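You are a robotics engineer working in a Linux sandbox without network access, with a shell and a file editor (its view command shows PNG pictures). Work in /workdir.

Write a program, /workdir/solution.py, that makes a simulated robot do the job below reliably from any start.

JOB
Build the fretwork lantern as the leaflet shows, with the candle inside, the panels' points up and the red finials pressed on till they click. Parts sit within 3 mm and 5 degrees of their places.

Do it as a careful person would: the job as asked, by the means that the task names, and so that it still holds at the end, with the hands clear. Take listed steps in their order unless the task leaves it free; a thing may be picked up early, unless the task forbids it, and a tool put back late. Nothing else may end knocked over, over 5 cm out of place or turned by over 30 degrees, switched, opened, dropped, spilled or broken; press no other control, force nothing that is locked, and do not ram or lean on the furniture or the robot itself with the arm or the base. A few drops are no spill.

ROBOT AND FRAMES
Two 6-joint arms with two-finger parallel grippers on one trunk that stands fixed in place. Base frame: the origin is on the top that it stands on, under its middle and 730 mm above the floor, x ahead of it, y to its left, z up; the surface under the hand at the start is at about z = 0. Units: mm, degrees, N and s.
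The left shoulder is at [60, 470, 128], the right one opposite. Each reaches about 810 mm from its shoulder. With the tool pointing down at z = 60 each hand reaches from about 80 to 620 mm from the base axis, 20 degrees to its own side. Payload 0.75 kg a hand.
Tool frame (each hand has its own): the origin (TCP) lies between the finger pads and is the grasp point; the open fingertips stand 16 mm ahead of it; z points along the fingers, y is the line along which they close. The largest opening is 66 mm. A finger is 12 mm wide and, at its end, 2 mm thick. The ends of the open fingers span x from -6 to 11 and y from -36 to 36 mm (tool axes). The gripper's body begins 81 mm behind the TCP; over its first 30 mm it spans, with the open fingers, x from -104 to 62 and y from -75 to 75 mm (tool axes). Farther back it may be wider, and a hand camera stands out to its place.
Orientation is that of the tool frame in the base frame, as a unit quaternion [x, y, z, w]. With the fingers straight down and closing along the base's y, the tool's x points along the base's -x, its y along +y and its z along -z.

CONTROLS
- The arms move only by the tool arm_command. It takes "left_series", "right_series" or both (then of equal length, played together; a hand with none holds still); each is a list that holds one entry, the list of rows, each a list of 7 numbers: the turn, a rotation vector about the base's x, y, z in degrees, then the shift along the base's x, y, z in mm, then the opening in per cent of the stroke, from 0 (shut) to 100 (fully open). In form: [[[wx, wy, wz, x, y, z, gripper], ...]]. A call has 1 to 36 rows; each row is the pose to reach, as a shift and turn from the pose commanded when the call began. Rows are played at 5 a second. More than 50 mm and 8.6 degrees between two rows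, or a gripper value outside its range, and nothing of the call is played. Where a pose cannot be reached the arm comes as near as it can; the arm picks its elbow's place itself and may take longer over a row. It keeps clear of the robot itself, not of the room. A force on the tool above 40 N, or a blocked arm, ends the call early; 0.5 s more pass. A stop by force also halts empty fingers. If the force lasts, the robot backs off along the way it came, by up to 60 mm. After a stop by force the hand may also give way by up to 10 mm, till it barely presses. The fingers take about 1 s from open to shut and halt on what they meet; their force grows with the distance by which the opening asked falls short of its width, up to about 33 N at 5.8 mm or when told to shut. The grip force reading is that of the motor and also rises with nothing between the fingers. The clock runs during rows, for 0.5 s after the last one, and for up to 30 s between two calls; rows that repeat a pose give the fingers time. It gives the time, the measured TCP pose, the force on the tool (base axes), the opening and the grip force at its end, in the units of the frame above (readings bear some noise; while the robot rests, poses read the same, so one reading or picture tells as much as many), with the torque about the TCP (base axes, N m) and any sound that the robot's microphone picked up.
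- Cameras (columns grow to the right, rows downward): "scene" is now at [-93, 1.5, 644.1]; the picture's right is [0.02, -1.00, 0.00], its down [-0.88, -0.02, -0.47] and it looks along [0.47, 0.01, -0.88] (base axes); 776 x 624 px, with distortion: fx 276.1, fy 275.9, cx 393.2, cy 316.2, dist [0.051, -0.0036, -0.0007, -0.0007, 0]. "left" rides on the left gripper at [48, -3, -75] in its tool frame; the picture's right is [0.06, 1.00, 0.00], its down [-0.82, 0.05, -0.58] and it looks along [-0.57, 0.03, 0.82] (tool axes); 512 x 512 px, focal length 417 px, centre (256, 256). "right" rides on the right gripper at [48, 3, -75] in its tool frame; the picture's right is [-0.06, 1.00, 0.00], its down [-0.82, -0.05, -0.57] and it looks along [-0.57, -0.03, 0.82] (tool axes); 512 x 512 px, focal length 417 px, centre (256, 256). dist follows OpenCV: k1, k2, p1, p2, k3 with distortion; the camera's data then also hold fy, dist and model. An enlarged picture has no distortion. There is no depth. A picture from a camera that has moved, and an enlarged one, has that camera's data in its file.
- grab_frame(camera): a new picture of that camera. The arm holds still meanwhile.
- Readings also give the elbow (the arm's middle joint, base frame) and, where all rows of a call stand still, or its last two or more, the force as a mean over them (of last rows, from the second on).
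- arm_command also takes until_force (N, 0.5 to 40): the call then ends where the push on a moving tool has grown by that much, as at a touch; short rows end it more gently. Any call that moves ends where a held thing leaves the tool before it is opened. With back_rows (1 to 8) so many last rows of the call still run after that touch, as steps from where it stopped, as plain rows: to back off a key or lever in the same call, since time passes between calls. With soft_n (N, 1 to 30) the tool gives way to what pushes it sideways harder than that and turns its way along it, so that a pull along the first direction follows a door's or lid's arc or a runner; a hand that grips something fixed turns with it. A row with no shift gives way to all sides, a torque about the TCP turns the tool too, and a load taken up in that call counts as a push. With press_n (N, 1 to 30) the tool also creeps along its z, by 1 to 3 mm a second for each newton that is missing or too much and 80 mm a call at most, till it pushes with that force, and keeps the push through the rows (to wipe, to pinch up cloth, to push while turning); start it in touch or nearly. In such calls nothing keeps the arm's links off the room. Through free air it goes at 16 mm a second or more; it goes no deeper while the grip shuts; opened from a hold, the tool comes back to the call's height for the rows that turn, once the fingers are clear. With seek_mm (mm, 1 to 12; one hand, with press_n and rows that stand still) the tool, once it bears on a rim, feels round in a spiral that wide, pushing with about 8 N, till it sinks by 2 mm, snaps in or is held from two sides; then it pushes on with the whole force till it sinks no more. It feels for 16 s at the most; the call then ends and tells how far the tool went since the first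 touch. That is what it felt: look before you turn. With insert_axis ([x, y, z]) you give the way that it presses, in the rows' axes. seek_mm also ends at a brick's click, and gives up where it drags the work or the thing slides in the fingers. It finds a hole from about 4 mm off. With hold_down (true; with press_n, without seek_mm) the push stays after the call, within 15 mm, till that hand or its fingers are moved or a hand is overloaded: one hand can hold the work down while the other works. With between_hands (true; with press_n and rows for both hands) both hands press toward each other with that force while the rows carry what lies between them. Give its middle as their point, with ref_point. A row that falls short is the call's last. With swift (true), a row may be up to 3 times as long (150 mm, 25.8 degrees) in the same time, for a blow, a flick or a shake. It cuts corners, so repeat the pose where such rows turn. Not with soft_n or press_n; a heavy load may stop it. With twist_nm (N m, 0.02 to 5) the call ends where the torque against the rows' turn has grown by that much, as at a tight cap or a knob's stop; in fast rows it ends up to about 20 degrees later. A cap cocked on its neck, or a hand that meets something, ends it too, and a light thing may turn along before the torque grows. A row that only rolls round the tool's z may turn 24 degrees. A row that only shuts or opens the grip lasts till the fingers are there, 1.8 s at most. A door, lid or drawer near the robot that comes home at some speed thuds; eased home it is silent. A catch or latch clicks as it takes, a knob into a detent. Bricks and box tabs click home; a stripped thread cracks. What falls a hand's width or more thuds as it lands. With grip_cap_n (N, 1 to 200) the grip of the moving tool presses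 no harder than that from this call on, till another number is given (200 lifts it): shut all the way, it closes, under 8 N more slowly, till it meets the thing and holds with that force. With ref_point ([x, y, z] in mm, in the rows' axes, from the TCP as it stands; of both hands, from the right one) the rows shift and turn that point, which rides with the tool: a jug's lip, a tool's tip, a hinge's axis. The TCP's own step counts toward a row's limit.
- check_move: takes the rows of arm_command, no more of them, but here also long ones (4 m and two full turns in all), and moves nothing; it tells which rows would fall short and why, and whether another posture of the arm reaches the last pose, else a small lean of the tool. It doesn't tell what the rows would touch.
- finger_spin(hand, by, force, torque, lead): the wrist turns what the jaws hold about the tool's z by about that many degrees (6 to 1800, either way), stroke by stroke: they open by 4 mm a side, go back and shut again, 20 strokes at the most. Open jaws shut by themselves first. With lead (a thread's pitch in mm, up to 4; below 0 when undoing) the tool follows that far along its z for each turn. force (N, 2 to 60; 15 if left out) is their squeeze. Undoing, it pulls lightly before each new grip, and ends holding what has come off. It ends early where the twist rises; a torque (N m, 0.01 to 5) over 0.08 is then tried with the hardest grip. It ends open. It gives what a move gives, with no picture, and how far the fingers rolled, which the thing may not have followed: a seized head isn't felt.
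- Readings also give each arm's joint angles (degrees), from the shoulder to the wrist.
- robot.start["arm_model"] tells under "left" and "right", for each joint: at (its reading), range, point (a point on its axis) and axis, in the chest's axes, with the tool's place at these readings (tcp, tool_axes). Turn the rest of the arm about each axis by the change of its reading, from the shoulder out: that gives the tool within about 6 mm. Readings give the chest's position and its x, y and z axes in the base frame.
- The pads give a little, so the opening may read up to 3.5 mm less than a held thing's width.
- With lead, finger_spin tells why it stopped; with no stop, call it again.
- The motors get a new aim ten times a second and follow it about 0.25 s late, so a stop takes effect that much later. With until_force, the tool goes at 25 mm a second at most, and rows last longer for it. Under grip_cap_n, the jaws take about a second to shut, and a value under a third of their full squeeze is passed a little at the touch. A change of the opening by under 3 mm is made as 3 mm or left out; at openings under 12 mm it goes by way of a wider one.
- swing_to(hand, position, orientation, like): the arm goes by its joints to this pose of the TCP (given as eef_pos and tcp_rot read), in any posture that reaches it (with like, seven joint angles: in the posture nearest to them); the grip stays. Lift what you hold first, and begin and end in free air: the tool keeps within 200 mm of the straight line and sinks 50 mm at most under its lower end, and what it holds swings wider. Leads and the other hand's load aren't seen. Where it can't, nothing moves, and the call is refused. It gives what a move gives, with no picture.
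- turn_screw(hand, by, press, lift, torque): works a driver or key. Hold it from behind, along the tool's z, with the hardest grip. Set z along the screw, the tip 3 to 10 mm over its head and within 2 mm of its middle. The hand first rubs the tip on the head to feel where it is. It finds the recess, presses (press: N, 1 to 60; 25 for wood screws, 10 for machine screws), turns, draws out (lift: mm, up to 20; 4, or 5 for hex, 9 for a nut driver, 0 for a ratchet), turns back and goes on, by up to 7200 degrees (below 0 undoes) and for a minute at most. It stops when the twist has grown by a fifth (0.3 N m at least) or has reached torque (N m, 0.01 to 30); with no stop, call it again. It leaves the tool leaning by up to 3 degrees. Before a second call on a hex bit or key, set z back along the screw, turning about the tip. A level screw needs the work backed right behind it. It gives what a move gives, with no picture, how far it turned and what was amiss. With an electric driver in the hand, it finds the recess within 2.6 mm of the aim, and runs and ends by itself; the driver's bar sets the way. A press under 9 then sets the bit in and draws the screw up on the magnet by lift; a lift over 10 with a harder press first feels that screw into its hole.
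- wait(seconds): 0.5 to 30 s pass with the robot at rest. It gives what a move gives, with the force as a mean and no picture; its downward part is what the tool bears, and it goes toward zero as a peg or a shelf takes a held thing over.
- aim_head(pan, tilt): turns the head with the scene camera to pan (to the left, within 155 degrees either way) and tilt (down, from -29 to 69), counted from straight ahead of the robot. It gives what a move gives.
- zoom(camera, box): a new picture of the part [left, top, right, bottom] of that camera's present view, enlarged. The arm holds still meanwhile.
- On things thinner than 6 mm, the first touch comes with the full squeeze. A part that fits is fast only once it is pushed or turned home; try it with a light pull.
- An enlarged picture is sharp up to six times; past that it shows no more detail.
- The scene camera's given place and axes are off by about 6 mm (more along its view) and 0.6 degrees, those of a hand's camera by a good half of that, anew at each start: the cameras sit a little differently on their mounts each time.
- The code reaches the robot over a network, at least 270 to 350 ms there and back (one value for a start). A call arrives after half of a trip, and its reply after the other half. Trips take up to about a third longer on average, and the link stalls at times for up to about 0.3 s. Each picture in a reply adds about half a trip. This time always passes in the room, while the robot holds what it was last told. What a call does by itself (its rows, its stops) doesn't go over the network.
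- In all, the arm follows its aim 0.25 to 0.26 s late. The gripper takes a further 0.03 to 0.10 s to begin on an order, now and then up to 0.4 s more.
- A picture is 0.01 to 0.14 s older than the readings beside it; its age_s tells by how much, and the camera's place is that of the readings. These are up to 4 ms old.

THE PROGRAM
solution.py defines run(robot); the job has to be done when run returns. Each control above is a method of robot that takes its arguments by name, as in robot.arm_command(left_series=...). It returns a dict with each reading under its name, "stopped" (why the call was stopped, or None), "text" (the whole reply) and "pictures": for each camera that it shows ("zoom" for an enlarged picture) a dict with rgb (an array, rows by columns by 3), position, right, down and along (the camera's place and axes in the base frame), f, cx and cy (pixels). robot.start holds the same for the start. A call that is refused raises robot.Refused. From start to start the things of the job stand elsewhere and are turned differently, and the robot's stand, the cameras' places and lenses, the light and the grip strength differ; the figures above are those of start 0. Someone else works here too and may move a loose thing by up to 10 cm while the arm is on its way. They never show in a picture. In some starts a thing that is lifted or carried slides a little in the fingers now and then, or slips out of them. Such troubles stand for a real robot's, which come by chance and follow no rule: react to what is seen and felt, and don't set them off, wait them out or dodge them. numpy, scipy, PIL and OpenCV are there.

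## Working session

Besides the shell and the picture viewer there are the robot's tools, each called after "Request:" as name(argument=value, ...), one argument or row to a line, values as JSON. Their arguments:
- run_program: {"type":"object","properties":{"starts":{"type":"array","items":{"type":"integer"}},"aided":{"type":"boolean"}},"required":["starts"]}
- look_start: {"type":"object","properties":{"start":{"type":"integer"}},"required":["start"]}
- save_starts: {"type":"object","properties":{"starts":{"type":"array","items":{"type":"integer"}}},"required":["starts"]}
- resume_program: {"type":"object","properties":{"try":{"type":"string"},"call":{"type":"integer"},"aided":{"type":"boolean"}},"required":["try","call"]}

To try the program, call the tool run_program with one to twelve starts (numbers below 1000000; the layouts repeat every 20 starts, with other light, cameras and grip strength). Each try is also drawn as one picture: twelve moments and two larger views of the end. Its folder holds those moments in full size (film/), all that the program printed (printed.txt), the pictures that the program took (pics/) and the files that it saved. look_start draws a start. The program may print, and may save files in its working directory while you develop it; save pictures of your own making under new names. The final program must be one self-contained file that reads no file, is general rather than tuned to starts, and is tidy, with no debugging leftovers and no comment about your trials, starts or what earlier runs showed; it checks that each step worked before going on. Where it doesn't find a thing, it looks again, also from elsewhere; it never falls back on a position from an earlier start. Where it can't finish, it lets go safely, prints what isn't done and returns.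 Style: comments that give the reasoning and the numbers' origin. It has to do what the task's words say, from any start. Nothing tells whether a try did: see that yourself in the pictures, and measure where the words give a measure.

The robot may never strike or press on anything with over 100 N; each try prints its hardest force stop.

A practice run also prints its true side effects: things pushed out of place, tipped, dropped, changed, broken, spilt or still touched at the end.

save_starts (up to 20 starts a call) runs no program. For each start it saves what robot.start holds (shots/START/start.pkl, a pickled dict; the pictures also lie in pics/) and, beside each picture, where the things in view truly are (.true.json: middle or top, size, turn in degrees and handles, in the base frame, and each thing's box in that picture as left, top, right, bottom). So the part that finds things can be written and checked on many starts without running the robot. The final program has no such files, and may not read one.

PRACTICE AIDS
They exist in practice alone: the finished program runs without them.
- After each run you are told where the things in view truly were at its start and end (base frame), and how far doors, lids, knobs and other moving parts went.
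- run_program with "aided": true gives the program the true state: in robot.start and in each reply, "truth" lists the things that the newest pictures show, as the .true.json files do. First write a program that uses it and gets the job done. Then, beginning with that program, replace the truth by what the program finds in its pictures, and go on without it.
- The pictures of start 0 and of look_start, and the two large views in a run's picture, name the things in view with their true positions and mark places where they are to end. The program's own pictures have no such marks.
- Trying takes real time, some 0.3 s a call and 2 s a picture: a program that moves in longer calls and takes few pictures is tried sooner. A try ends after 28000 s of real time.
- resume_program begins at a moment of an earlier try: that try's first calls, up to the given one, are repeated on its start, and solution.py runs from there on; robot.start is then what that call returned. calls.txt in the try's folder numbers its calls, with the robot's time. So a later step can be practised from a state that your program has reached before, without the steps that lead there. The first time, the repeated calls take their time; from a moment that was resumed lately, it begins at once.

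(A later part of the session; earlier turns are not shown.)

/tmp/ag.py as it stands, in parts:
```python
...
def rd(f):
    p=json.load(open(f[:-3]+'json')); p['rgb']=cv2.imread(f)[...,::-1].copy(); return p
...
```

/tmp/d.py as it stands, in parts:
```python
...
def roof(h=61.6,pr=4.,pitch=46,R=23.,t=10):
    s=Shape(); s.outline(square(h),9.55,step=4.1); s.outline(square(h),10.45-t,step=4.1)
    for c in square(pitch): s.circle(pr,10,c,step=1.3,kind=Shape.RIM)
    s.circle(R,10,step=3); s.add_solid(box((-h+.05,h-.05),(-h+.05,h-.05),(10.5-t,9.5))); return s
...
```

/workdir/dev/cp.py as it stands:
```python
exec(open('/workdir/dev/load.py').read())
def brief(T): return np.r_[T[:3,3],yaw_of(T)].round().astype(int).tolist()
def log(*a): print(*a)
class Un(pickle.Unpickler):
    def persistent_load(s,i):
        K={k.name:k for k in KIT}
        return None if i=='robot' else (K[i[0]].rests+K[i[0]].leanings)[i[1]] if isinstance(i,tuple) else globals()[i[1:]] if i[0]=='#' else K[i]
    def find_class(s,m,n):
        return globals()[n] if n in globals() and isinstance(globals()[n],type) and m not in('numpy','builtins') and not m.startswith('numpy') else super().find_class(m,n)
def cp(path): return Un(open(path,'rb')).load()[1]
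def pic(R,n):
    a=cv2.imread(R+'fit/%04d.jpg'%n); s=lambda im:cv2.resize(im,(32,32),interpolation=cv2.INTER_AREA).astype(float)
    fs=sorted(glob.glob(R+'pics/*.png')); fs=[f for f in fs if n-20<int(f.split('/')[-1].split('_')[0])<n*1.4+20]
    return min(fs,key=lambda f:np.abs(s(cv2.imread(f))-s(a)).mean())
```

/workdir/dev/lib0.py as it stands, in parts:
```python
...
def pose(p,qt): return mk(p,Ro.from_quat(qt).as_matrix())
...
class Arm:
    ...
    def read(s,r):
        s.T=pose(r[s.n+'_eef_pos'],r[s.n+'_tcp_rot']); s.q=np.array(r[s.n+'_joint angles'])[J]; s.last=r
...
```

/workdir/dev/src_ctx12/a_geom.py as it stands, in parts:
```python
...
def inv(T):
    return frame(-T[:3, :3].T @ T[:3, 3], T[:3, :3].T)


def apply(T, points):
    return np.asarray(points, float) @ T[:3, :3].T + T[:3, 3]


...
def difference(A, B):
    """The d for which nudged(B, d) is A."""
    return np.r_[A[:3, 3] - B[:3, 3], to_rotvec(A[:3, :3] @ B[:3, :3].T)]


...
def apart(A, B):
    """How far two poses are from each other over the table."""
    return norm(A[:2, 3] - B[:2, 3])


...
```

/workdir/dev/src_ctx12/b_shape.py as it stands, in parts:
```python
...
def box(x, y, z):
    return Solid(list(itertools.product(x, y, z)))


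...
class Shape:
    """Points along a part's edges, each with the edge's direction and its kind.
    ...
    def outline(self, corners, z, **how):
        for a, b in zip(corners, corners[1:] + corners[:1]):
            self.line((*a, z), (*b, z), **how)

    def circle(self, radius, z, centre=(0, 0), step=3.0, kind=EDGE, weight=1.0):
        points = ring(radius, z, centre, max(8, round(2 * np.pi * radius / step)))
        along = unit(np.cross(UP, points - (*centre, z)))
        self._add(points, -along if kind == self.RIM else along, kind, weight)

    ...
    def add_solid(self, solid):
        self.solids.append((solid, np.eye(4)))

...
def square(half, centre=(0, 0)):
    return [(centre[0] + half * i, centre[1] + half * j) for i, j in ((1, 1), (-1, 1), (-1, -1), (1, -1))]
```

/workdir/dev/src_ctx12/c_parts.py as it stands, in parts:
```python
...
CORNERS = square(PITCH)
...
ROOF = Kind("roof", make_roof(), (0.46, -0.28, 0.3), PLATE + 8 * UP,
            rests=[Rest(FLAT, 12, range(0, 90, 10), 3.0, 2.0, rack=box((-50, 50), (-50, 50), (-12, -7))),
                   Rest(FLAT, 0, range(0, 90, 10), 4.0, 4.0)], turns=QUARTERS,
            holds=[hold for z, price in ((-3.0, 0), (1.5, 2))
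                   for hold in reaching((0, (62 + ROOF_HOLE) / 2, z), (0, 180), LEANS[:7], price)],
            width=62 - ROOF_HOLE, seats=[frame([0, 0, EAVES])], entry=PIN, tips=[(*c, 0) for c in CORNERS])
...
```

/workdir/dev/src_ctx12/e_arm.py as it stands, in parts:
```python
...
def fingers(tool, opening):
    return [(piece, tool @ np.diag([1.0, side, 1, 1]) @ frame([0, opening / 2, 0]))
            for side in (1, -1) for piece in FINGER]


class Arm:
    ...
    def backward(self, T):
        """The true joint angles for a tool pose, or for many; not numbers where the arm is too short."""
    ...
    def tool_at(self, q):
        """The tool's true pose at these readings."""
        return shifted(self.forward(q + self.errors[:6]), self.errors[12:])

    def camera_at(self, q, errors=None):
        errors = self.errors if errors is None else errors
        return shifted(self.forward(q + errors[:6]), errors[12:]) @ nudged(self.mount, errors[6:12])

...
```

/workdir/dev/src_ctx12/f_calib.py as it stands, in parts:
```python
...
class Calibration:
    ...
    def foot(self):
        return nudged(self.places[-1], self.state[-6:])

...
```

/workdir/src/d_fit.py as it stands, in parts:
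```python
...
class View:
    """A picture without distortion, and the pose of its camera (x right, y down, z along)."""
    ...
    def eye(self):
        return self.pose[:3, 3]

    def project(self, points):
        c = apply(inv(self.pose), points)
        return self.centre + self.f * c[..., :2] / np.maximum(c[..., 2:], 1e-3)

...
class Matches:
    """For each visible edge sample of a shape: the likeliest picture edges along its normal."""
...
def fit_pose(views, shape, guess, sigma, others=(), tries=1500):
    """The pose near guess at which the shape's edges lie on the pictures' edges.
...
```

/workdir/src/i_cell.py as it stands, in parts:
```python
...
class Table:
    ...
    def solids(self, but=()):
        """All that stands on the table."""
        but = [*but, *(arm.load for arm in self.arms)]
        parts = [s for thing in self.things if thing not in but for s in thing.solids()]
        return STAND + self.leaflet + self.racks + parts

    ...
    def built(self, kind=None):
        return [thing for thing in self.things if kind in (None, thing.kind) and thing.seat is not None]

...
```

```bash
cd /workdir && sed -n 248,276p runs/056_start151/log.txt | grep -v settle | cut -c1-210; grep -n "left at" runs/056_start151/log.txt | cut -c1-150; grep -n "calibrated" -A3 runs/056_start151/log.txt | cut -c1-300
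```

```text
376 900 checkpoint install10
376 900 roof RELAY right 9.7 lean 0 [451.8, -255.6, 11.8, 0.3, 0.0, -179.9] [370.0, -80.0, 0.0, -0.0, -0.0, -120.0]
379 914    seen 0.94 [-0.72  0.33  3.31  0.92  0.48  0.51]
388 932    hold [ 0.09  0.85 -0.08  0.6  -1.24  0.42] 34.0
394 945    seen 0.93 [ 0.32 -0.36  1.61 -0.03  1.02  0.64]
394 945 roof direct left 2.6 lean 10 [372.3, -80.0, 2.2, 0.5, 0.9, 60.6] [163.7, 184.6, 127.0, -0.0, -0.0, -99.4]
397 957    seen 0.94 [ 0.24  0.38  0.15 -1.22 -1.98 -1.22]
405 972    hold [ 0.59  0.6   2.   -1.21 -1.09 -0.66] 34.2
409 982       guides [ 0.39 -0.33  0.53 -0.01  0.3  -0.24  0.32  0.15]
409 982    aim 0 miss [-0.93 -2.88 13.36] turn [-0.11 -0.97  0.4 ] reg [0. 0. 0.]
415 996       reconciled [-0.67 -0.91 -0.83] 0.97 0.82
415 996       guides [ 0.44 -0.14  0.64  0.05  0.92 -0.6   0.32  0.15]
415 996    try 1 miss [-0.52  0.55 -5.26] -5.0 turn [ 0.19  0.17 -0.12] F [-0.4, -0.9, -1.0] reg [0.67 0.91 0.83]
416 1002    lower 0 3.0 [ 0.96 -0.35 -0.34 -0.32 -0.02  0.07] [-0.2, -0.6, 6.0]
420 1006    left at 0.71 230 [ 0.89  0.38 -0.89  0.05  0.2  -0.07] 2
420 1006    left at 0.7 160 [ 1.03  0.5  -0.3   0.07 -0.41  0.01] 1
420 1006    left at 0.93 70 [ 1.75  0.47  1.1   0.92  0.33 -0.22] 1
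420 1006 checkpoint install11
420 1006 finial direct left 1.5 lean 20 [251.5, -131.0, -0.4, 0.1, -1.0, -105.0] [125.5, 237.5, 138.8, -0.0, -0.0, -99.3]
58:109 302    left at 0.96 183 [-0.56 -0.16 -0.43  0.21 -0.04  0.  ] 2
74:135 359    left at 0.94 203 [-0.52 -1.27 -0.27  0.21 -0.01 -0.  ] 2
86:156 407    left at 0.92 339 [ 0.04 -0.45 -0.94 -0.05  0.08 -0.  ] 2
100:176 452    left at 0.93 260 [ 0.04 -0.2  -0.9  -0.01  0.18  0.01] 2
116:199 498    left at 0.96 313 [ 0.17  0.19 -0.51  0.06  0.11  0.02] 2
129:220 538    left at 0.95 352 [-0.16  0.28 -0.4   0.06  0.22 -0.12] 2
171:276 658    left at 0.86 177 [-0.74  0.09 -0.71  0.01  0.01  0.47] 3
197:311 741    left at 0.96 147 [ 0.29 -0.9  -0.68  0.16  0.35  0.  ] 3
222:344 821    left at 0.92 180 [ 0.65 -0.52 -0.69 -0.34 -0.15  0.32] 3
247:376 900    left at 0.9 113 [-0.19  0.   -1.08  0.09 -0.09  0.09] 3
272:420 1006    left at 0.71 230 [ 0.89  0.38 -0.89  0.05  0.2  -0.07] 2
273:420 1006    left at 0.7 160 [ 1.03  0.5  -0.3   0.07 -0.41  0.01] 1
274:420 1006    left at 0.93 70 [ 1.75  0.47  1.1   0.92  0.33 -0.22] 1
469:707 1491    left at 0.93 174 [ 0.87 -0.52 -0.63  0.14  0.26 -0.  ] 2
491:738 1557    left at 0.9 211 [ 0.15  0.27  2.79 -0.57 -0.42 -0.  ] 2
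520:778 1641    left at 0.72 207 [ 0.27  0.39  1.32 -0.45 -0.04  0.  ] 2
521:778 1641    left at 0.97 118 [ 0.27  0.38  1.32 -0.51 -0.1  -0.  ] 1
569:879 1847    left at 0.96 192 [ 0.44  0.49  0.68 -0.61 -0.32 -0.  ] 2
629:961 2007    left at 0.81 266 [ 2.11 -0.63 -1.14  0.15 -0.05 -0.  ] 3
18:48 138 calibrated [422.2, -57.8, -0.1, -0.0, -0.0, -1.6] [  3.45 -14.43   4.96  -0.55  -0.49  -0.12] [7, 9] [-0.65 -0.07  0.19  2.01 -0.76  2.69 -3.98  1.66  4.29 -0.06 -0.25 -0.05  1.72 -0.2   0.26] [-0.99 -0.19  0.08  3.29 -1.46  1.82  2.3   3.6  -4.17  0.02 -0.02 -0.01 -0.58 -3.45  0.2 ]
19-48 138 checkpoint find_foot0
20-55 138    found post 0 [276.9, 235.5, 19.8, 0.1, -0.4, 0.2]
21-55 138    found post 0 [277.3, 127.5, 19.9, 0.6, -0.3, -90.3]
--
43:84 242 calibrated [166.3, 187.6, -0.6, -0.0, 0.0, 80.3] [ 0.43  0.09 -0.24  0.03 -0.03  0.02] [10, 12] [-0.72 -0.23  0.29  2.01 -0.77  2.66 -4.01  1.58  4.23 -0.07 -0.25 -0.05  1.44 -0.49 -0.27] [-1.01 -0.34  0.1   3.3  -1.46  1.78  2.29  3.48 -3.88 -0.01 -0.02 -0.01 -0.74 -3.16  0.03]
44-84 242 site [166.3, 187.6, -0.6, -0.0, 0.0, 80.3] [11.0, 13.0, 22.3] foot [166.3, 187.6, -0.6, -0.0, 0.0, 80.3]
45-84 242 checkpoint place_foot0
46-84 242 cup direct left 0.3 lean 0 [250.7, -23.5, -0.4, -0.1, 0.2, -45.0] [166.3, 187.6, 18.1, -0.0, -0.0, -69.7]
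```

```bash
cd /workdir && ls runs/056_start151/fit | sed -n 150,200p | tr '\n' ' '; cat dev/mont.py; cat dev/common.py | head -80
```

```text
0435.jpg 0436.jpg 0438.jpg 0439.jpg 0444.jpg 0445.jpg 0447.jpg 0448.jpg 0453.jpg 0454.jpg 0456.jpg 0457.jpg 0469.jpg 0470.jpg 0474.jpg 0475.jpg 0477.jpg 0478.jpg 0482.jpg 0483.jpg 0485.jpg 0486.jpg 0491.jpg 0492.jpg 0495.jpg 0496.jpg 0497.jpg 0502.jpg 0503.jpg 0504.jpg 0506.jpg 0507.jpg 0508.jpg 0511.jpg 0512.jpg 0513.jpg 0515.jpg 0516.jpg 0517.jpg 0521.jpg 0522.jpg 0523.jpg 0525.jpg 0526.jpg 0527.jpg 0532.jpg 0533.jpg 0534.jpg 0536.jpg 0537.jpg 0538.jpg import sys
from PIL import Image, ImageDraw
# usage: mont.py out cols width files...
out=sys.argv[1]; cols=int(sys.argv[2]); w=int(sys.argv[3]); fs=sys.argv[4:]
ims=[Image.open(f).convert('RGB') for f in fs]
ims=[i.resize((w,int(i.height*w/i.width)),Image.LANCZOS) for i in ims]
h=max(i.height for i in ims)
W=Image.new('RGB',(cols*w,h*((len(ims)+cols-1)//cols)))
for k,i in enumerate(ims):
    ImageDraw.Draw(i).text((3,3),fs[k].split('/')[-1],fill=(255,255,0))
    W.paste(i,((k%cols)*w,(k//cols)*h))
W.save(out)
# ---- development helpers ----
import pickle,time,sys,os
np.set_printoptions(precision=2,suppress=True,linewidth=200)
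class Counted:
    def __init__(s,robot,n=0): s.__dict__.update(r=robot,n=n,start=robot.start,Refused=robot.Refused,clock=0.)
    def __getattr__(s,k):
        def call(**a):
            s.n+=1; r=getattr(s.r,k)(**a); s.clock=r.get('clock',s.clock)
            odd=[l for l in r['text'].split('\n') if not l.startswith(('left_','right_','chest','head','clock','left joints allow','right joints allow','stops so far'))] if k not in('zoom','grab_frame') else []
            if odd or r['stopped']: log('   !',k,r['stopped'],odd)
            s.last=r
            return r
        return call
ROBOT=[None]
def log(*a):
    with open('log.txt','a') as f: print('%d %.0f'%(ROBOT[0].n,ROBOT[0].clock),*a,file=f)
class Pk(pickle.Pickler):
    def persistent_id(s,o):
        if isinstance(o,Counted): return 'robot'
        if isinstance(o,Kind): return o.name
        if isinstance(o,Rest): return [(k.name,i) for k in KIT for i,r in enumerate(k.rests+k.leanings) if r is o][0]
        if isinstance(o,type) and o.__name__ in globals() and globals()[o.__name__] is o: return '#'+o.__name__
class Un(pickle.Unpickler):
    def persistent_load(s,i):
        K={k.name:k for k in KIT}
        return ROBOT[0] if i=='robot' else (K[i[0]].rests+K[i[0]].leanings)[i[1]] if isinstance(i,tuple) else globals()[i[1:]] if i[0]=='#' else K[i]
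def checkpoint(job,name):
    with open('cp_%s.pkl'%name,'wb') as f: Pk(f).dump((ROBOT[0].n,job))
    log('checkpoint',name)
def begin(robot,cls):
    ROBOT[0]=Counted(robot)
    if robot.start['clock']>0:
        n,job=Un(open(open('/workdir/dev/resume.txt').read().strip(),'rb')).load(); ROBOT[0].n=n
        return job
    return cls(ROBOT[0])
def brief(T): return np.r_[T[:3,3],to_rotvec(T[:3,:3])].round(1).tolist()
_overview=overview
def overview(robot):
    v=_overview(robot); pickle.dump(dict(rgb=cv2.imencode('.png',v.rgb)[1],position=v.pose[:3,3],right=v.pose[:3,0],down=v.pose[:3,1],along=v.pose[:3,2],f=v.f,cx=v.centre[0]+.5,cy=v.centre[1]+.5),open('ov%d.pkl'%ROBOT[0].n,'wb')); return v
_fit_pose=fit_pose
FITS=[]
_vi=View.__init__
def _v(self,p):
    _vi(self,p); self.n=ROBOT[0].n
View.__init__=_v
DRAW=[True]
def fit_pose(views,shape,guess,sigma,others=(),tries=1500):
    f=_fit_pose(views,shape,guess,sigma,others,tries)
    if views[0].rgb.shape[1]<1000:
        name=next((k.name for k in KIT if k.shape is shape),'lantern'); each=[]
        for v in views:
            m=Matches(v,shape,f.pose,others,np.eye(6)*1e-3)
            if not m.count: each.append('-'); continue
            hit=((np.abs(m.offset)<2*np.hypot(.55,.1*m.scale)[:,None])&(m.strength>.25)).any(axis=1)
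            each.append('%d:%d/%d'%(v.n,hit.sum(),m.count))
            if not DRAW[0] or (name=='lantern' and np.ndim(sigma)==1 and sigma[2]<.1): continue
            if not hasattr(v,'drawn'): v.drawn=cv2.resize(v.rgb,None,fx=1.5,fy=1.5,interpolation=cv2.INTER_CUBIC)
            for u,h in zip(m.uv,hit): cv2.circle(v.drawn,tuple(int(x) for x in np.round(((u+.5)*1.5-.5)*16)),16,(0,255,255) if h else (255,0,255),-1,cv2.LINE_AA,4)
            os.makedirs('fit',exist_ok=True); cv2.imwrite('fit/%04d.jpg'%v.n,v.drawn[...,::-1])
        with open('fits.txt','a') as o: print(views[0].n,name,'%.2f'%f.support,*each,'moved',difference(f.pose,guess),'sd',f.sigma,file=o)
    return f
_play=Arm.play
def _p(self,aims):
    try: _play(self,aims)
    finally:
        with open('plays.txt','a') as f: print(ROBOT[0].n,self.side,*self.aim.round(3),*self.q.round(3),*self.reply[self.name+'_wrist_force'],*self.reply[self.name+'_torque'],file=f)
Arm.play=_p
```

```bash
cd /workdir && R=runs/056_start151/fit; python3 dev/mont.py /tmp/m.png 3 620 $R/0419.jpg $R/0420.jpg $R/0482.jpg $R/0483.jpg $R/0502.jpg $R/0503.jpg; awk '$1>=419 && $1<=436' runs/056_start151/fits.txt | cut -c1-170
```

```text
420 lantern 0.90 420:230/255 moved [ 0.12 -0.17  0.01  0.01 -0.    0.1 ] sd [0.08 0.05 0.03 0.02 0.02 0.04]
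419 lantern 0.96 419:24/25 moved [ 0.35 -0.08  0.01  0.    0.02  0.01] sd [0.28 0.35 0.47 0.1  0.09 0.15]
420 lantern 0.91 420:237/259 moved [-0.21 -0.09  0.99  0.09 -0.07 -0.02] sd [0.14 0.09 0.26 0.04 0.06 0.04]
419 roof 0.71 419:50/70 420:128/160 moved [-0.24  0.94 -0.89 -0.19  0.09 -0.07] sd [0.09 0.06 0.15 0.14 0.18 0.08]
420 roof 0.70 420:114/160 moved [-0.33  1.09 -0.3   0.41  0.    0.01] sd [0.29 0.2  0.55 0.23 0.23 0.1 ]
419 roof 0.93 419:66/70 moved [-0.18  1.8   1.1  -0.17  0.96 -0.22] sd [0.1  0.09 0.23 0.4  0.44 0.2 ]
422 finial 0.97 422:104/117 moved [ 0.16 -1.13 -0.04  0.19  0.08  0.  ] sd [0.16 0.27 0.34 0.86 0.65 0.1 ]
427 finial 0.95 427:87/101 moved [0.59 0.07 0.01 0.03 0.39 0.01] sd [0.14 0.19 0.21 1.06 0.64 1.5 ]
430 lantern 0.67 430:175/272 moved [-0.89 -0.8   0.   -0.   -0.   -0.1 ] sd [0.08 0.08 0.03 0.02 0.02 0.04]
429 lantern 0.70 429:94/136 moved [ 0.82  0.6   0.53 -0.12  0.1  -0.02] sd [0.21 0.25 0.2  0.08 0.09 0.07]
430 lantern 0.65 430:172/272 moved [-0.08 -0.13  0.33 -0.01 -0.03 -0.01] sd [0.2  0.22 0.34 0.07 0.06 0.04]
429 finial 0.70 429:87/100 430:25/81 moved [-0.01  0.01 -0.22  0.24 -0.15  0.  ] sd [0.1  0.14 0.09 0.77 0.4  0.5 ]
429 finial 0.97 429:88/100 moved [ 0.02  0.06 -0.13  0.08 -0.04  0.  ] sd [0.1  0.18 0.19 1.04 0.43 0.5 ]
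430 finial 0.99 430:69/73 moved [ 0.86  1.17  0.66  1.03 -0.29  0.01] sd [0.29 0.29 0.57 0.65 0.38 0.5 ]
429 finial 0.97 429:88/102 430:68/73 moved [ 0.06  0.17 -0.19  1.22 -0.33  0.02] sd [0.09 0.11 0.06 0.59 0.37 0.5 ]
429 roof 0.50 429:32/76 430:70/107 moved [ 0.28 -0.03 -0.08 -0.92 -0.43 -0.14] sd [0.08 0.09 0.09 0.18 0.18 0.09]
436 lantern 0.56 436:136/230 moved [ 0.82 -0.06  0.    0.01  0.    0.3 ] sd [0.08 0.09 0.03 0.02 0.02 0.05]
435 lantern 0.65 435:63/106 moved [ 0.81  0.06  0.64 -0.07  0.12 -0.  ] sd [0.2  0.31 0.22 0.09 0.08 0.08]
436 lantern 0.56 436:129/231 moved [ 0.63  0.11  0.12  0.24  0.13 -0.08] sd [0.19 0.22 0.39 0.06 0.06 0.06]
435 finial 0.88 435:87/104 436:63/75 moved [ 0.05  0.31  0.61 -2.46  0.34 -0.02] sd [0.09 0.13 0.06 0.67 0.38 0.5 ]
435 finial 0.89 435:86/104 436:62/75 moved [ 0.04  0.22  0.61 -2.99  0.39 -0.01] sd [0.11 0.14 0.06 0.72 0.49 0.83]
435 finial 0.85 435:75/105 436:72/74 moved [ 0.25  1.04  5.56  0.17 -0.36  0.07] sd [0.13 0.14 0.06 0.7  0.54 0.84]
435 finial 0.85 435:76/105 436:72/75 moved [ 0.25  1.02 10.56  0.11 -0.37  0.08] sd [0.12 0.14 0.06 0.69 0.53 0.84]
435 roof 0.39 435:19/67 436:53/94 moved [ 0.01  0.14 -0.02 -0.22 -0.24  0.62] sd [0.1  0.13 0.09 0.22 0.2  0.12]
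```

View /tmp/m.png

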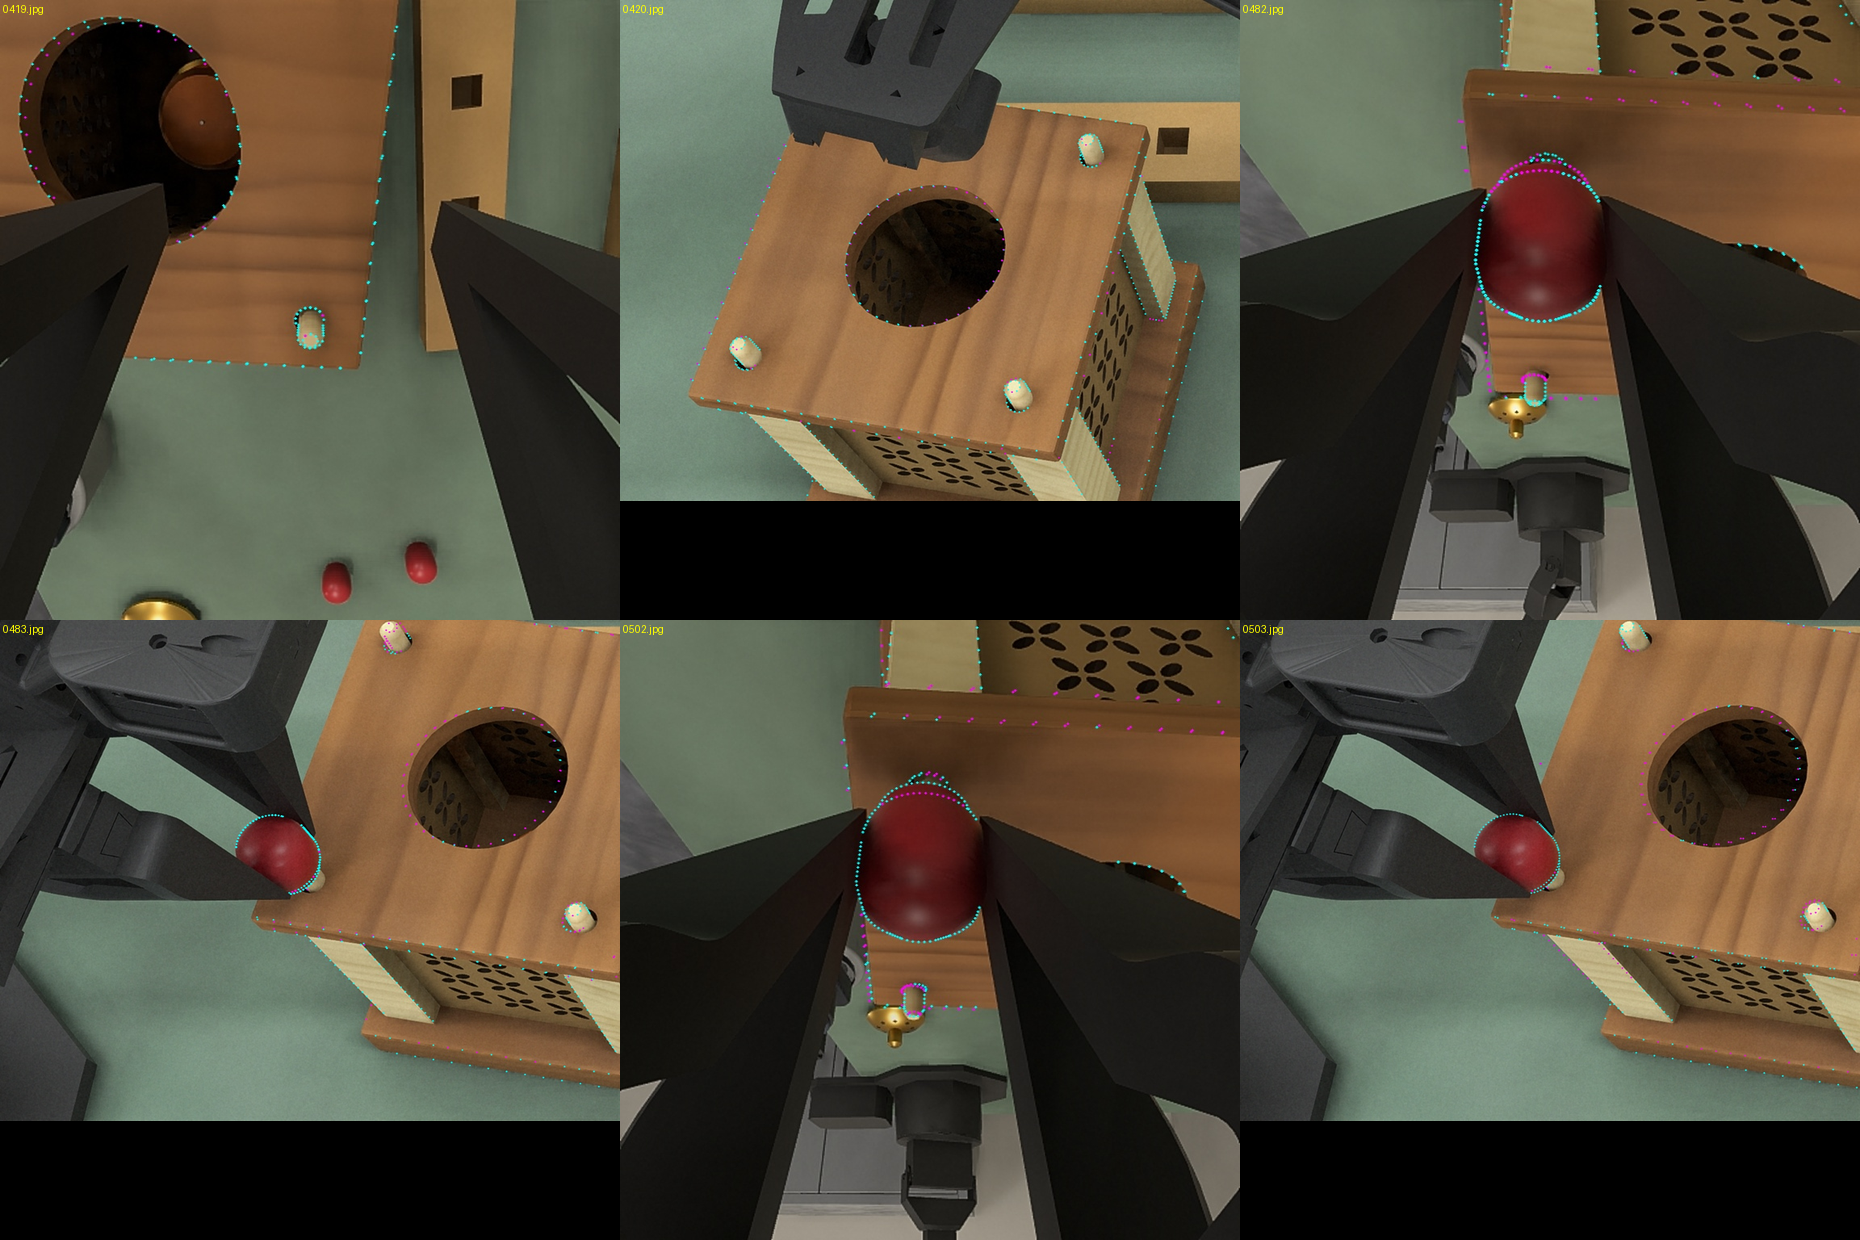

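```bash
cd /workdir && cat > /tmp/rf.py <<'EOF'
import glob,re,sys,numpy as np
np.set_printoptions(precision=2,suppress=True,linewidth=200)
for R in sorted(glob.glob('/workdir/runs/05[1-9]_*/')):
    try: L=open(R+'log.txt').read().split('\n')
    except: continue
    kind=None; last=[]; tries=0; regs=[]; 
    for l in L:
        w=l.split()
        if len(w)>3 and w[3] in('direct','RELAY'): kind=w[2]
        if kind=='roof' and 'left at' in l: last.append(l)
        if kind in('finial','cowl') and ' try ' in l: tries+=1
    F=[l.split() for l in open(R+'fits.txt')]
    if last:
        n=int(last[-1].split()[0])
        s=[float(f[2]) for f in F if f[1]=='lantern' and int(f[0])>n]
        print(R[14:-1],len(last),last[-1].split('left at')[1],'| tries',tries,'lantern %.2f'%np.mean(s) if s else '')
EOF
python3 /tmp/rf.py
```

```text
051_start100 2  0.7 174 [ 0.44  0.28  0.13  0.45 -0.3   0.5 ] 1 | tries 5 lantern 0.83
051_start102 3  0.87 67 [-0.28 -1.31  0.69  0.44  0.7   0.14] 1 | tries 7 lantern 0.82
051_start103 3  0.79 70 [-0.38 -0.58  0.66  0.28  0.68  0.1 ] 1 | tries 8 lantern 0.76
051_start104 1  0.86 223 [-0.55 -0.81  0.28  0.02  0.15 -0.  ] 2 | tries 5 lantern 0.84
051_start105 1  0.97 183 [-0.94  0.3   0.03 -0.13 -0.04  0.12] 2 | tries 7 lantern 0.80
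051_start107 2  0.74 156 [-0.69  0.01 -0.28 -0.22 -0.15  0.01] 1 | tries 7 lantern 0.81
051_start108 2  0.85 138 [-0.35  0.38 -0.03 -0.21 -0.04  0.01] 1 | tries 5 lantern 0.88
051_start109 2  0.78 142 [ 0.39  0.53 -0.02  0.17 -0.05  0.  ] 1 | tries 6 lantern 0.85
051_start111 2  0.76 173 [-0.42 -0.5  -0.35 -0.1  -0.06  0.16] 1 | tries 7 lantern 0.81
051_start112 1  0.89 166 [ 0.25  0.03  0.65 -0.4   0.08  0.12] 2 | tries 7 lantern 0.76
051_start116 2  0.71 146 [-0.42 -0.16  0.13  0.27 -0.2   0.04] 1 | tries 6 lantern 0.81
051_start119 2  0.77 167 [ 0.2  -0.38  0.9  -0.22  0.17 -0.01] 1 | tries 8 lantern 0.86
054_start15 2  0.82 160 [-0.17  0.31 -0.2  -0.09  0.05  0.53] 1 | tries 6 lantern 0.82
054_start35 2  0.78 166 [ 0.68 -1.08 -0.15  0.08 -0.09 -0.07] 1 | tries 11 lantern 0.80
055_start120 2  0.82 171 [-0.56 -0.58  0.33  0.05  0.14 -0.07] 1 | tries 6 lantern 0.86
055_start121 2  0.83 164 [ 0.51  0.08 -0.67  0.08 -0.05 -0.15] 1 | tries 5 lantern 0.79
055_start123 1  0.83 234 [ 0.15  0.8  -0.62  0.18  0.19  0.17] 2 | tries 5 lantern 0.82
055_start126 2  0.7 168 [-0.11  0.39  0.38  0.33 -0.04 -0.15] 1 | tries 6 lantern 0.82
055_start133 1  0.86 170 [-0.24 -0.6   0.28 -0.24  0.25 -0.13] 2 | tries 6 lantern 0.79
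055_start134 2  0.75 176 [ 0.12 -0.66  0.13 -0.1  -0.01  0.11] 1 | tries 6 lantern 0.86
055_start137 2  0.87 89 [-0.37 -0.36 -0.46 -0.16 -0.17 -0.21] 1 | tries 5 lantern 0.82
055_start138 2  0.72 176 [ 0.32  0.26 -0.17 -0.11  0.04  0.24] 1 | tries 5 lantern 0.84
055_start139 1  0.91 131 [-0.15  1.3  -0.6   0.31  0.56 -0.11] 2 | tries 5 lantern 0.83
055_start55 2  0.74 170 [-0.65 -0.57  0.58 -0.12  0.15 -0.01] 1 | tries 6 lantern 0.81
055_start75 2  0.72 168 [-0.38 -0.24  0.01 -0.21  0.05  0.23] 1 | tries 5 lantern 0.82
056_start122 2  0.76 168 [ 0.2  -1.    0.29  0.19  0.21  0.2 ] 1 | tries 5 lantern 0.84
056_start140 2  0.7 166 [-0.23 -0.56  0.08  0.03  0.14  0.34] 1 | tries 6 lantern 0.79
056_start141 1  0.81 225 [-0.87  0.18 -0.96 -0.19  0.11 -0.27] 2 | tries 5 lantern 0.83
056_start143 2  0.72 164 [-0.71  0.17 -0.25 -0.39 -0.16 -0.1 ] 1 | tries 6 lantern 0.84
056_start144 2  0.74 148 [-0.54 -0.31  0.34 -0.14  0.1  -0.02] 1 | tries 5 lantern 0.84
056_start145 1  0.85 147 [-0.25  0.5  -0.54  0.08 -0.07  0.07] 2 | tries 5 lantern 0.80
056_start146 2  0.84 170 [-0.28  0.54  0.26  0.1   0.03 -0.02] 1 | tries 5 lantern 0.84
056_start147 2  0.73 155 [-0.79 -0.23 -0.19 -0.19 -0.08  0.11] 1 | tries 7 lantern 0.79
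056_start148 1  0.86 213 [-0.52 -0.32  0.53 -0.22  0.16  0.07] 2 | tries 5 lantern 0.82
056_start149 2  0.82 140 [-0.18  0.11 -0.11  0.33  0.1  -0.02] 1 | tries 5 lantern 0.86
056_start150 2  0.73 174 [-0.63 -0.17  0.44 -0.11  0.14  0.03] 1 | tries 8 lantern 0.84
056_start151 3  0.93 70 [ 1.75  0.47  1.1   0.92  0.33 -0.22] 1 | tries 34 lantern 0.63
```

```bash
cd /workdir && sed -n 1,125p src/c_parts.py
```

```text
# ----------------------------------------------------------------------------
# The kit's parts, measured in close-up pictures. Each part's origin is the middle of the
# face that it stands on; a post's is the middle of its shoulder, above the tenon.
# ----------------------------------------------------------------------------
PITCH = 46.0            # from the lantern's axis to a post's, along each side
FOOT_TOP = 22.0
RECESS_RADIUS, RECESS_DEPTH = 23.45, 4.8
TENON, POST_BODY, PIN = 16.0, 105.0, 21.0
PANEL_HALF, PANEL_HEIGHT = 40.5, 104.0
ROOF_THICK, ROOF_HOLE = 10.0, 26.4
FINIAL_HEIGHT = 24.0
CORNERS = square(PITCH)


def make_foot():
    s = Shape()
    s.outline(square(63.55), FOOT_TOP - 0.45, step=6, weight=0.5)
    s.outline(square(63.7), 0.45, step=8, weight=0.3)
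    for corner in CORNERS:
        s.outline(square(6.05, corner)[::-1], FOOT_TOP, step=2, kind=Shape.RIM)
    s.circle(RECESS_RADIUS, FOOT_TOP, step=4, weight=0.7)
    s.add_solid(box((-63.5, 63.5), (-63.5, 63.5), (0.5, FOOT_TOP - 0.5)))
    return s


def make_post():
    """The grooves, 5 mm wide and deep, are in the faces towards -x and -y."""
    s = Shape()
    h, w, floor = 9.88, 2.5, -5.0       # the rounded corners show 0.1 mm inside the 20 mm square
    section = [(h, h), (-h, h), (-h, w), (floor, w), (floor, -w), (-h, -w), (-h, -h),
               (-w, -h), (-w, floor), (w, floor), (w, -h), (h, -h)]
    for z in (0.2, POST_BODY - 0.2):
        s.outline(section, z, step=1.5)
    for x, y in section:
        if max(abs(x), abs(y)) == h:
            s.line((x, y, 0), (x, y, POST_BODY), step=5)
    s.outline(square(6), -TENON, step=2)
    for x, y in square(6):
        s.line((x, y, -TENON), (x, y, 0))
    s.lathe([(3.5, POST_BODY - 1), (3.5, POST_BODY + PIN - 2), (2.0, POST_BODY + PIN)], creases=[2], step=1.5)
    for x, y in (((floor, h), (floor, h)), ((-h, h), (w, h)), ((w, h), (-h, h)), ((-h, -w), (-h, -w))):
        s.add_solid(box(x, y, (0.2, POST_BODY - 0.2)))
    s.add_solid(box((-6, 6), (-6, 6), (-TENON, 0.2)))
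    return s


def make_panel():
    s = Shape()
    rim = [(PANEL_HALF * i, 2 * j) for i, j in square(1)]
    for z in (0, PANEL_HEIGHT):
        for a, b in zip(rim, rim[1:] + rim[:1]):        # seen from above, only the short edges tell where it ends
            s.line((*a, z), (*b, z), step=3 if a[1] == b[1] else 0.5)
    for x, y in rim:
        s.line((x, y, 0), (x, y, PANEL_HEIGHT), step=4)
    s.add_solid(box((-PANEL_HALF, PANEL_HALF), (-2, 2), (0, PANEL_HEIGHT)))
    return s


def make_roof():
    s = Shape()
    s.outline(square(61.65), ROOF_THICK - 0.45, step=6, weight=0.5)
    s.outline(square(61.65), 0.45, step=8, weight=0.3)
    for corner in CORNERS:
        s.circle(4.05, ROOF_THICK, corner, step=1.5, kind=Shape.RIM)
    s.circle(ROOF_HOLE, ROOF_THICK, step=4)
    s.add_solid(box((-61.6, 61.6), (-61.6, 61.6), (0.5, ROOF_THICK - 0.5)))
    return s


def make_cup():
    s = Shape()
    s.lathe([(22.0, 0), (22.85, 1), (22.85, 14)], creases=[0, 2])
    s.circle(20.8, 14, step=2)
    return s


def make_candle():
    s = Shape()
    s.lathe([(17.4, 0), (18.85, 2), (18.85, 34.2), (16.5, 38)], creases=[0, 3])
    return s


def make_finial():
    """Its glossy underside mirrors what it stands on."""
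    s = Shape()
    s.lathe([(8.7, 0), (8.7, 3), (10.5, 4.7), (11, 6.8), (11, 16.3), (9.6, 20.8), (5.3, FINIAL_HEIGHT)],
            creases=[0], step=1.0, faint=(4.7, 6.8))
    return s


def make_cowl():
    s = Shape()
    s.lathe([(24.7, 0), (25.8, 2), (25.8, 7)], creases=[0], step=3)
    s.lathe([(30.95, 7), (30.95, 9), (24.3, 15.7), (16.9, 19.3), (7.5, 22)], creases=[1], step=3)
    s.lathe([(7.5, 20), (7.5, 36), (4, 39)], creases=[1, 2], step=1.5)
    return s


class Rest:
    """A way for a part to stand or lie: its pose, the yaws worth trying, how far off its height and its tilt may be,
    and the piece of rack round it, if any."""

    def __init__(self, R, z, yaws, height=0.8, tilt=1.0, rack=None):
        self.pose, self.yaws, self.rack = frame([0, 0, z], R), list(yaws), rack
        turn = 0.5 * (self.yaws[1] - self.yaws[0]) if len(self.yaws) > 1 else 0.1
        self.sigma = [4.0, 4.0, height, tilt, tilt, turn]


class Kind:
    """What is known of one sort of part.

    tone is its colour against the table's: the logarithms of red to green, of blue to green, and of red.
    core are points spread through its body. rests begin with the one that the kit is laid out in.
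    turns are the turns about its axis that leave it the same.
    holds are the ways to take it, and it is width wide between the fingers; waist is the height at which
    it can be pinched from any side.
    seats are its places in the foot's frame. Its tips come to them first, entry before it is home,
    and the fingers let go of it proud above them.
    """

    def __init__(self, name, shape, tone, core, rests, turns, holds, width, seats, entry,
                 tips=((0, 0, 0),), proud=0.0, waist=None):
        self.name, self.shape, self.tone, self.core = name, shape, np.float32(tone), np.array(core)
```

```bash
cd /workdir && cat > /tmp/rf2.py <<'EOF'
exec(open('/tmp/ag.py').read())
import sys
def getcp(R,name): return cp(R+'cp_%s.pkl'%name)
out=[]
for r in sys.argv[1:]:
    R='/workdir/runs/%s/'%r
    L=open(R+'log.txt').read().split('\n')
    n=[int(l.split()[0]) for l in L if 'checkpoint install11' in l][0]
    j=getcp(R,'install11'); roof=j.built(ROOF)[0]
    v=View(rd(pic(R,n))); v.pose=j.head.pose
    v.screens=[s for a in j.arms for s in a.solids()]
    others=j.solids(but=[roof])
    f=fit_pose([v],ROOF.shape,roof.pose,[1.5,1.5,1.5,.7,.7,1],others,2500)
    m=Matches(v,ROOF.shape,f.pose,others,np.eye(6)*1e-3)
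    hit=((np.abs(m.offset)<2*np.hypot(.55,.1*m.scale)[:,None])&(m.strength>.25)).any(axis=1)
    print(r,'%.2f'%f.support,f.count,difference(f.pose,roof.pose),'scale %.2f'%m.scale.mean())
    c=v.project(apply(f.pose,(0,0,10))); k=2.2; h=210
    im=cv2.warpAffine(v.rgb,np.array([[k,0,h*k-k*c[0]],[0,k,h*k-k*c[1]]]),(int(2*h*k),)*2,flags=cv2.INTER_CUBIC)
    for u,hh in zip(m.uv,hit): cv2.circle(im,tuple(int(x) for x in np.round((k*(u-c)+h*k)*16)),24,(0,255,255) if hh else (255,0,255),-1,cv2.LINE_AA,4)
    out.append(im)
cv2.imwrite('/tmp/m.png',np.hstack(out)[...,::-1])
EOF
python3 /tmp/rf2.py 056_start151 056_start140
```

```text
056_start151 0.67 164 [-0.56 -1.   -0.36  0.65 -0.9   0.22] scale 3.74
056_start140 0.74 167 [-0.07  0.09 -0.17 -0.05 -0.04  0.03] scale 3.43
```

View /tmp/m.png

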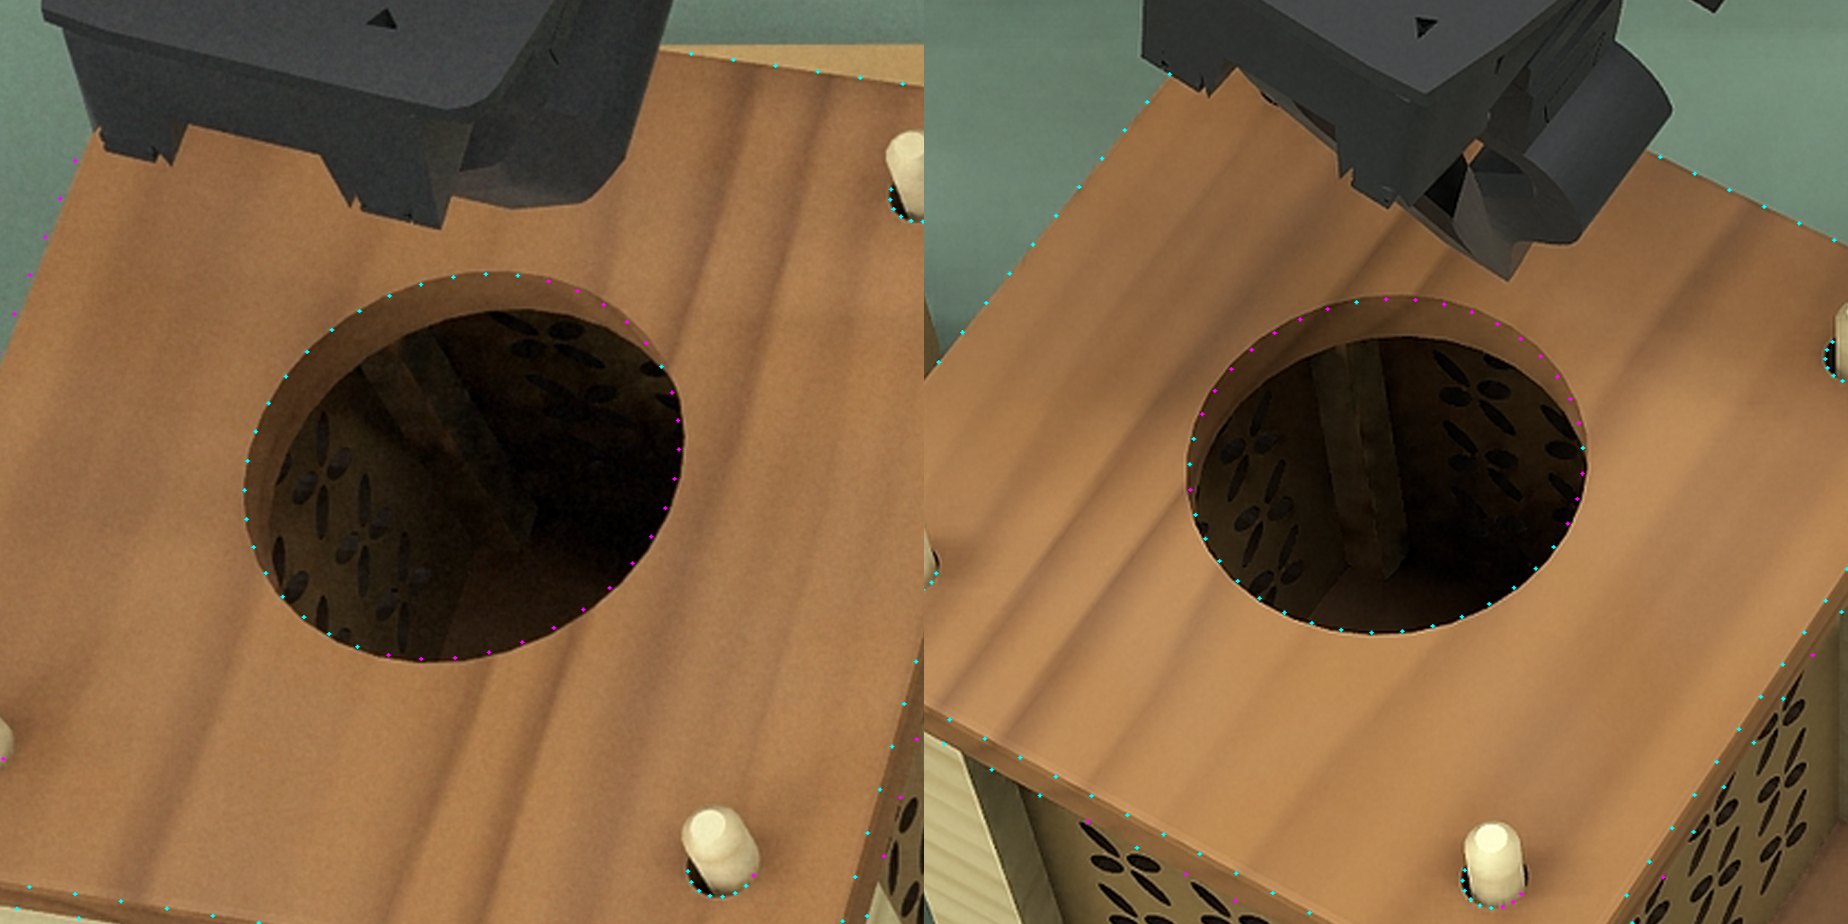

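```bash
cd /workdir && cat > /tmp/rf3.py <<'EOF'
exec(open('/tmp/ag.py').read())
import sys
data=[]
for R in sorted(glob.glob('/workdir/runs/05[56]_*/')):
    L=open(R+'log.txt').read().split('\n')
    n=[int(l.split()[0]) for l in L if 'checkpoint install11' in l]
    if not n: continue
    n=n[0]
    j=cp(R+'cp_install11.pkl'); 
    if not j.built(ROOF): continue
    roof=j.built(ROOF)[0]
    v=View(rd(pic(R,n))); v.pose=j.head.pose
    v.screens=[s for a in j.arms for s in a.solids()]
    arm=min(j.arms,key=lambda a:apart(a.tool,j.foot.pose))
    h=View(rd(pic(R,n-1))); q=arm.backward(h.pose@inv(arm.mount)); h.pose=arm.camera_at(q); h.screens=fingers(arm.tool_at(q),arm.opening)
    data.append((R,v,h,roof.pose,j.solids(but=[roof])))
pickle.dump(len(data),open('/tmp/n.pkl','wb'))
def mk(hole=26.4,half=61.65,ch=.45,small=4.05,th=10.):
    s=Shape()
    s.outline(square(half),th-ch,step=6,weight=.5); s.outline(square(half),ch,step=8,weight=.3)
    for c in CORNERS: s.circle(small,th,c,step=1.5,kind=Shape.RIM)
    s.circle(hole,th,step=4)
    s.add_solid(box((-61.6,61.6),(-61.6,61.6),(.5,9.5))); return s
def score(**k):
    s=mk(**k); a=[];b=[]
    for R,v,h,T,o in data:
        a.append(fit_pose([v],s,T,[1.5,1.5,1.5,.7,.7,1],o,600).support); b.append(fit_pose([h],s,T,[1.5,1.5,1.5,.7,.7,1],o,600).support)
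    print(k,'head %.3f min %.2f  hand %.3f min %.2f'%(np.mean(a),min(a),np.mean(b),min(b)),flush=True)
if __name__=='__main__':
    print(len(data))
    for hole in (26.4,26.7,26.9,27.1): score(hole=hole)
    for half in (61.4,61.9): score(hole=26.9,half=half)
    for small in (3.9,4.25): score(hole=26.9,small=small)
    for ch in (.2,.7): score(hole=26.9,ch=ch)
EOF
time python3 /tmp/rf3.py
```

```text
23
{'hole': 26.4} head 0.781 min 0.64  hand 0.896 min 0.79
{'hole': 26.7} head 0.902 min 0.81  hand 0.941 min 0.84
{'hole': 26.9} head 0.917 min 0.81  hand 0.940 min 0.83
{'hole': 27.1} head 0.923 min 0.83  hand 0.901 min 0.78
{'hole': 26.9, 'half': 61.4} head 0.875 min 0.79  hand 0.908 min 0.81
{'hole': 26.9, 'half': 61.9} head 0.952 min 0.86  hand 0.945 min 0.83
{'hole': 26.9, 'small': 3.9} head 0.922 min 0.77  hand 0.947 min 0.82
{'hole': 26.9, 'small': 4.25} head 0.886 min 0.81  hand 0.932 min 0.82
{'hole': 26.9, 'ch': 0.2} head 0.920 min 0.80  hand 0.941 min 0.83
{'hole': 26.9, 'ch': 0.7} head 0.911 min 0.83  hand 0.937 min 0.83
real	0m52.486s
user	0m51.516s
sys	0m0.800s
```

```bash
cd /workdir && sed -i "/^if __name__/,\$d" /tmp/rf3.py && cat > /tmp/rf4.py <<'EOF'
exec(open('/tmp/rf3.py').read())
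for half in (61.8,61.9,62.0,62.1): score(hole=26.85,half=half,small=3.95)
for th in (9.5,10.5): score(hole=26.85,half=61.9,small=3.95,th=th)
for ch in (.2,.7): score(hole=26.85,half=61.9,small=3.95,ch=ch)
EOF
time python3 /tmp/rf4.py; python3 - <<'EOF'
import glob,numpy as np,collections
S=collections.defaultdict(list)
for R in sorted(glob.glob('/workdir/runs/05[56]_*/')):
    for l in open(R+'fits.txt'):
        w=l.split(); 
        S[w[1],sum(':' in x or x=='-' for x in w[3:7])].append(float(w[2]))
for k in sorted(S): print(k,len(S[k]),np.percentile(S[k],[10,25,50,75,90]).round(2))
EOF
```

```text
{'hole': 26.85, 'half': 61.8, 'small': 3.95} head 0.938 min 0.86  hand 0.949 min 0.83
{'hole': 26.85, 'half': 61.9, 'small': 3.95} head 0.943 min 0.85  hand 0.947 min 0.82
{'hole': 26.85, 'half': 62.0, 'small': 3.95} head 0.938 min 0.79  hand 0.947 min 0.83
{'hole': 26.85, 'half': 62.1, 'small': 3.95} head 0.933 min 0.76  hand 0.945 min 0.84
{'hole': 26.85, 'half': 61.9, 'small': 3.95, 'th': 9.5} head 0.945 min 0.85  hand 0.948 min 0.82
{'hole': 26.85, 'half': 61.9, 'small': 3.95, 'th': 10.5} head 0.931 min 0.75  hand 0.948 min 0.82
{'hole': 26.85, 'half': 61.9, 'small': 3.95, 'ch': 0.2} head 0.939 min 0.80  hand 0.945 min 0.82
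{'hole': 26.85, 'half': 61.9, 'small': 3.95, 'ch': 0.7} head 0.942 min 0.85  hand 0.948 min 0.82
('candle', 1) 364 [0.21 0.33 0.51 0.89 0.96]
('candle', 2) 152 [0.82 0.86 0.89 0.92 0.95]
('cowl', 1) 675 [0.14 0.2  0.28 0.51 0.9 ]
('cowl', 2) 303 [0.33 0.44 0.76 0.87 0.9 ]
('cowl', 3) 29 [0.43 0.77 0.87 0.91 0.91]
('cup', 1) 58 [0.93 0.96 0.98 0.99 1.  ]
('cup', 2) 149 [0.89 0.93 0.96 0.98 0.99]
('cup', 3) 61 [0.56 0.9  0.91 0.92 0.93]
('finial', 1) 873 [0.5  0.6  0.9  0.97 1.  ]
('finial', 2) 722 [0.58 0.77 0.88 0.92 0.96]
('finial', 3) 85 [0.8  0.85 0.89 0.91 0.94]
('foot', 1) 5265 [0.23 0.97 0.99 1.   1.  ]
('lantern', 1) 2898 [0.66 0.78 0.87 0.92 0.95]
('panel', 1) 267 [0.88 0.93 0.97 1.   1.  ]
('panel', 2) 57 [0.64 0.69 0.73 0.79 0.87]
('panel', 3) 944 [0.54 0.71 0.84 0.89 0.92]
('post', 1) 536 [0.62 0.74 0.87 0.92 0.96]
('post', 2) 817 [0.69 0.9  0.93 0.97 0.99]
('post', 3) 508 [0.84 0.89 0.93 0.94 0.96]
('roof', 1) 160 [0.19 0.36 0.86 0.97 1.  ]
('roof', 2) 544 [0.44 0.69 0.78 0.86 0.91]
('roof', 3) 34 [0.29 0.35 0.44 0.46 0.5 ]
real	0m48.665s
user	0m48.208s
sys	0m0.579s
```

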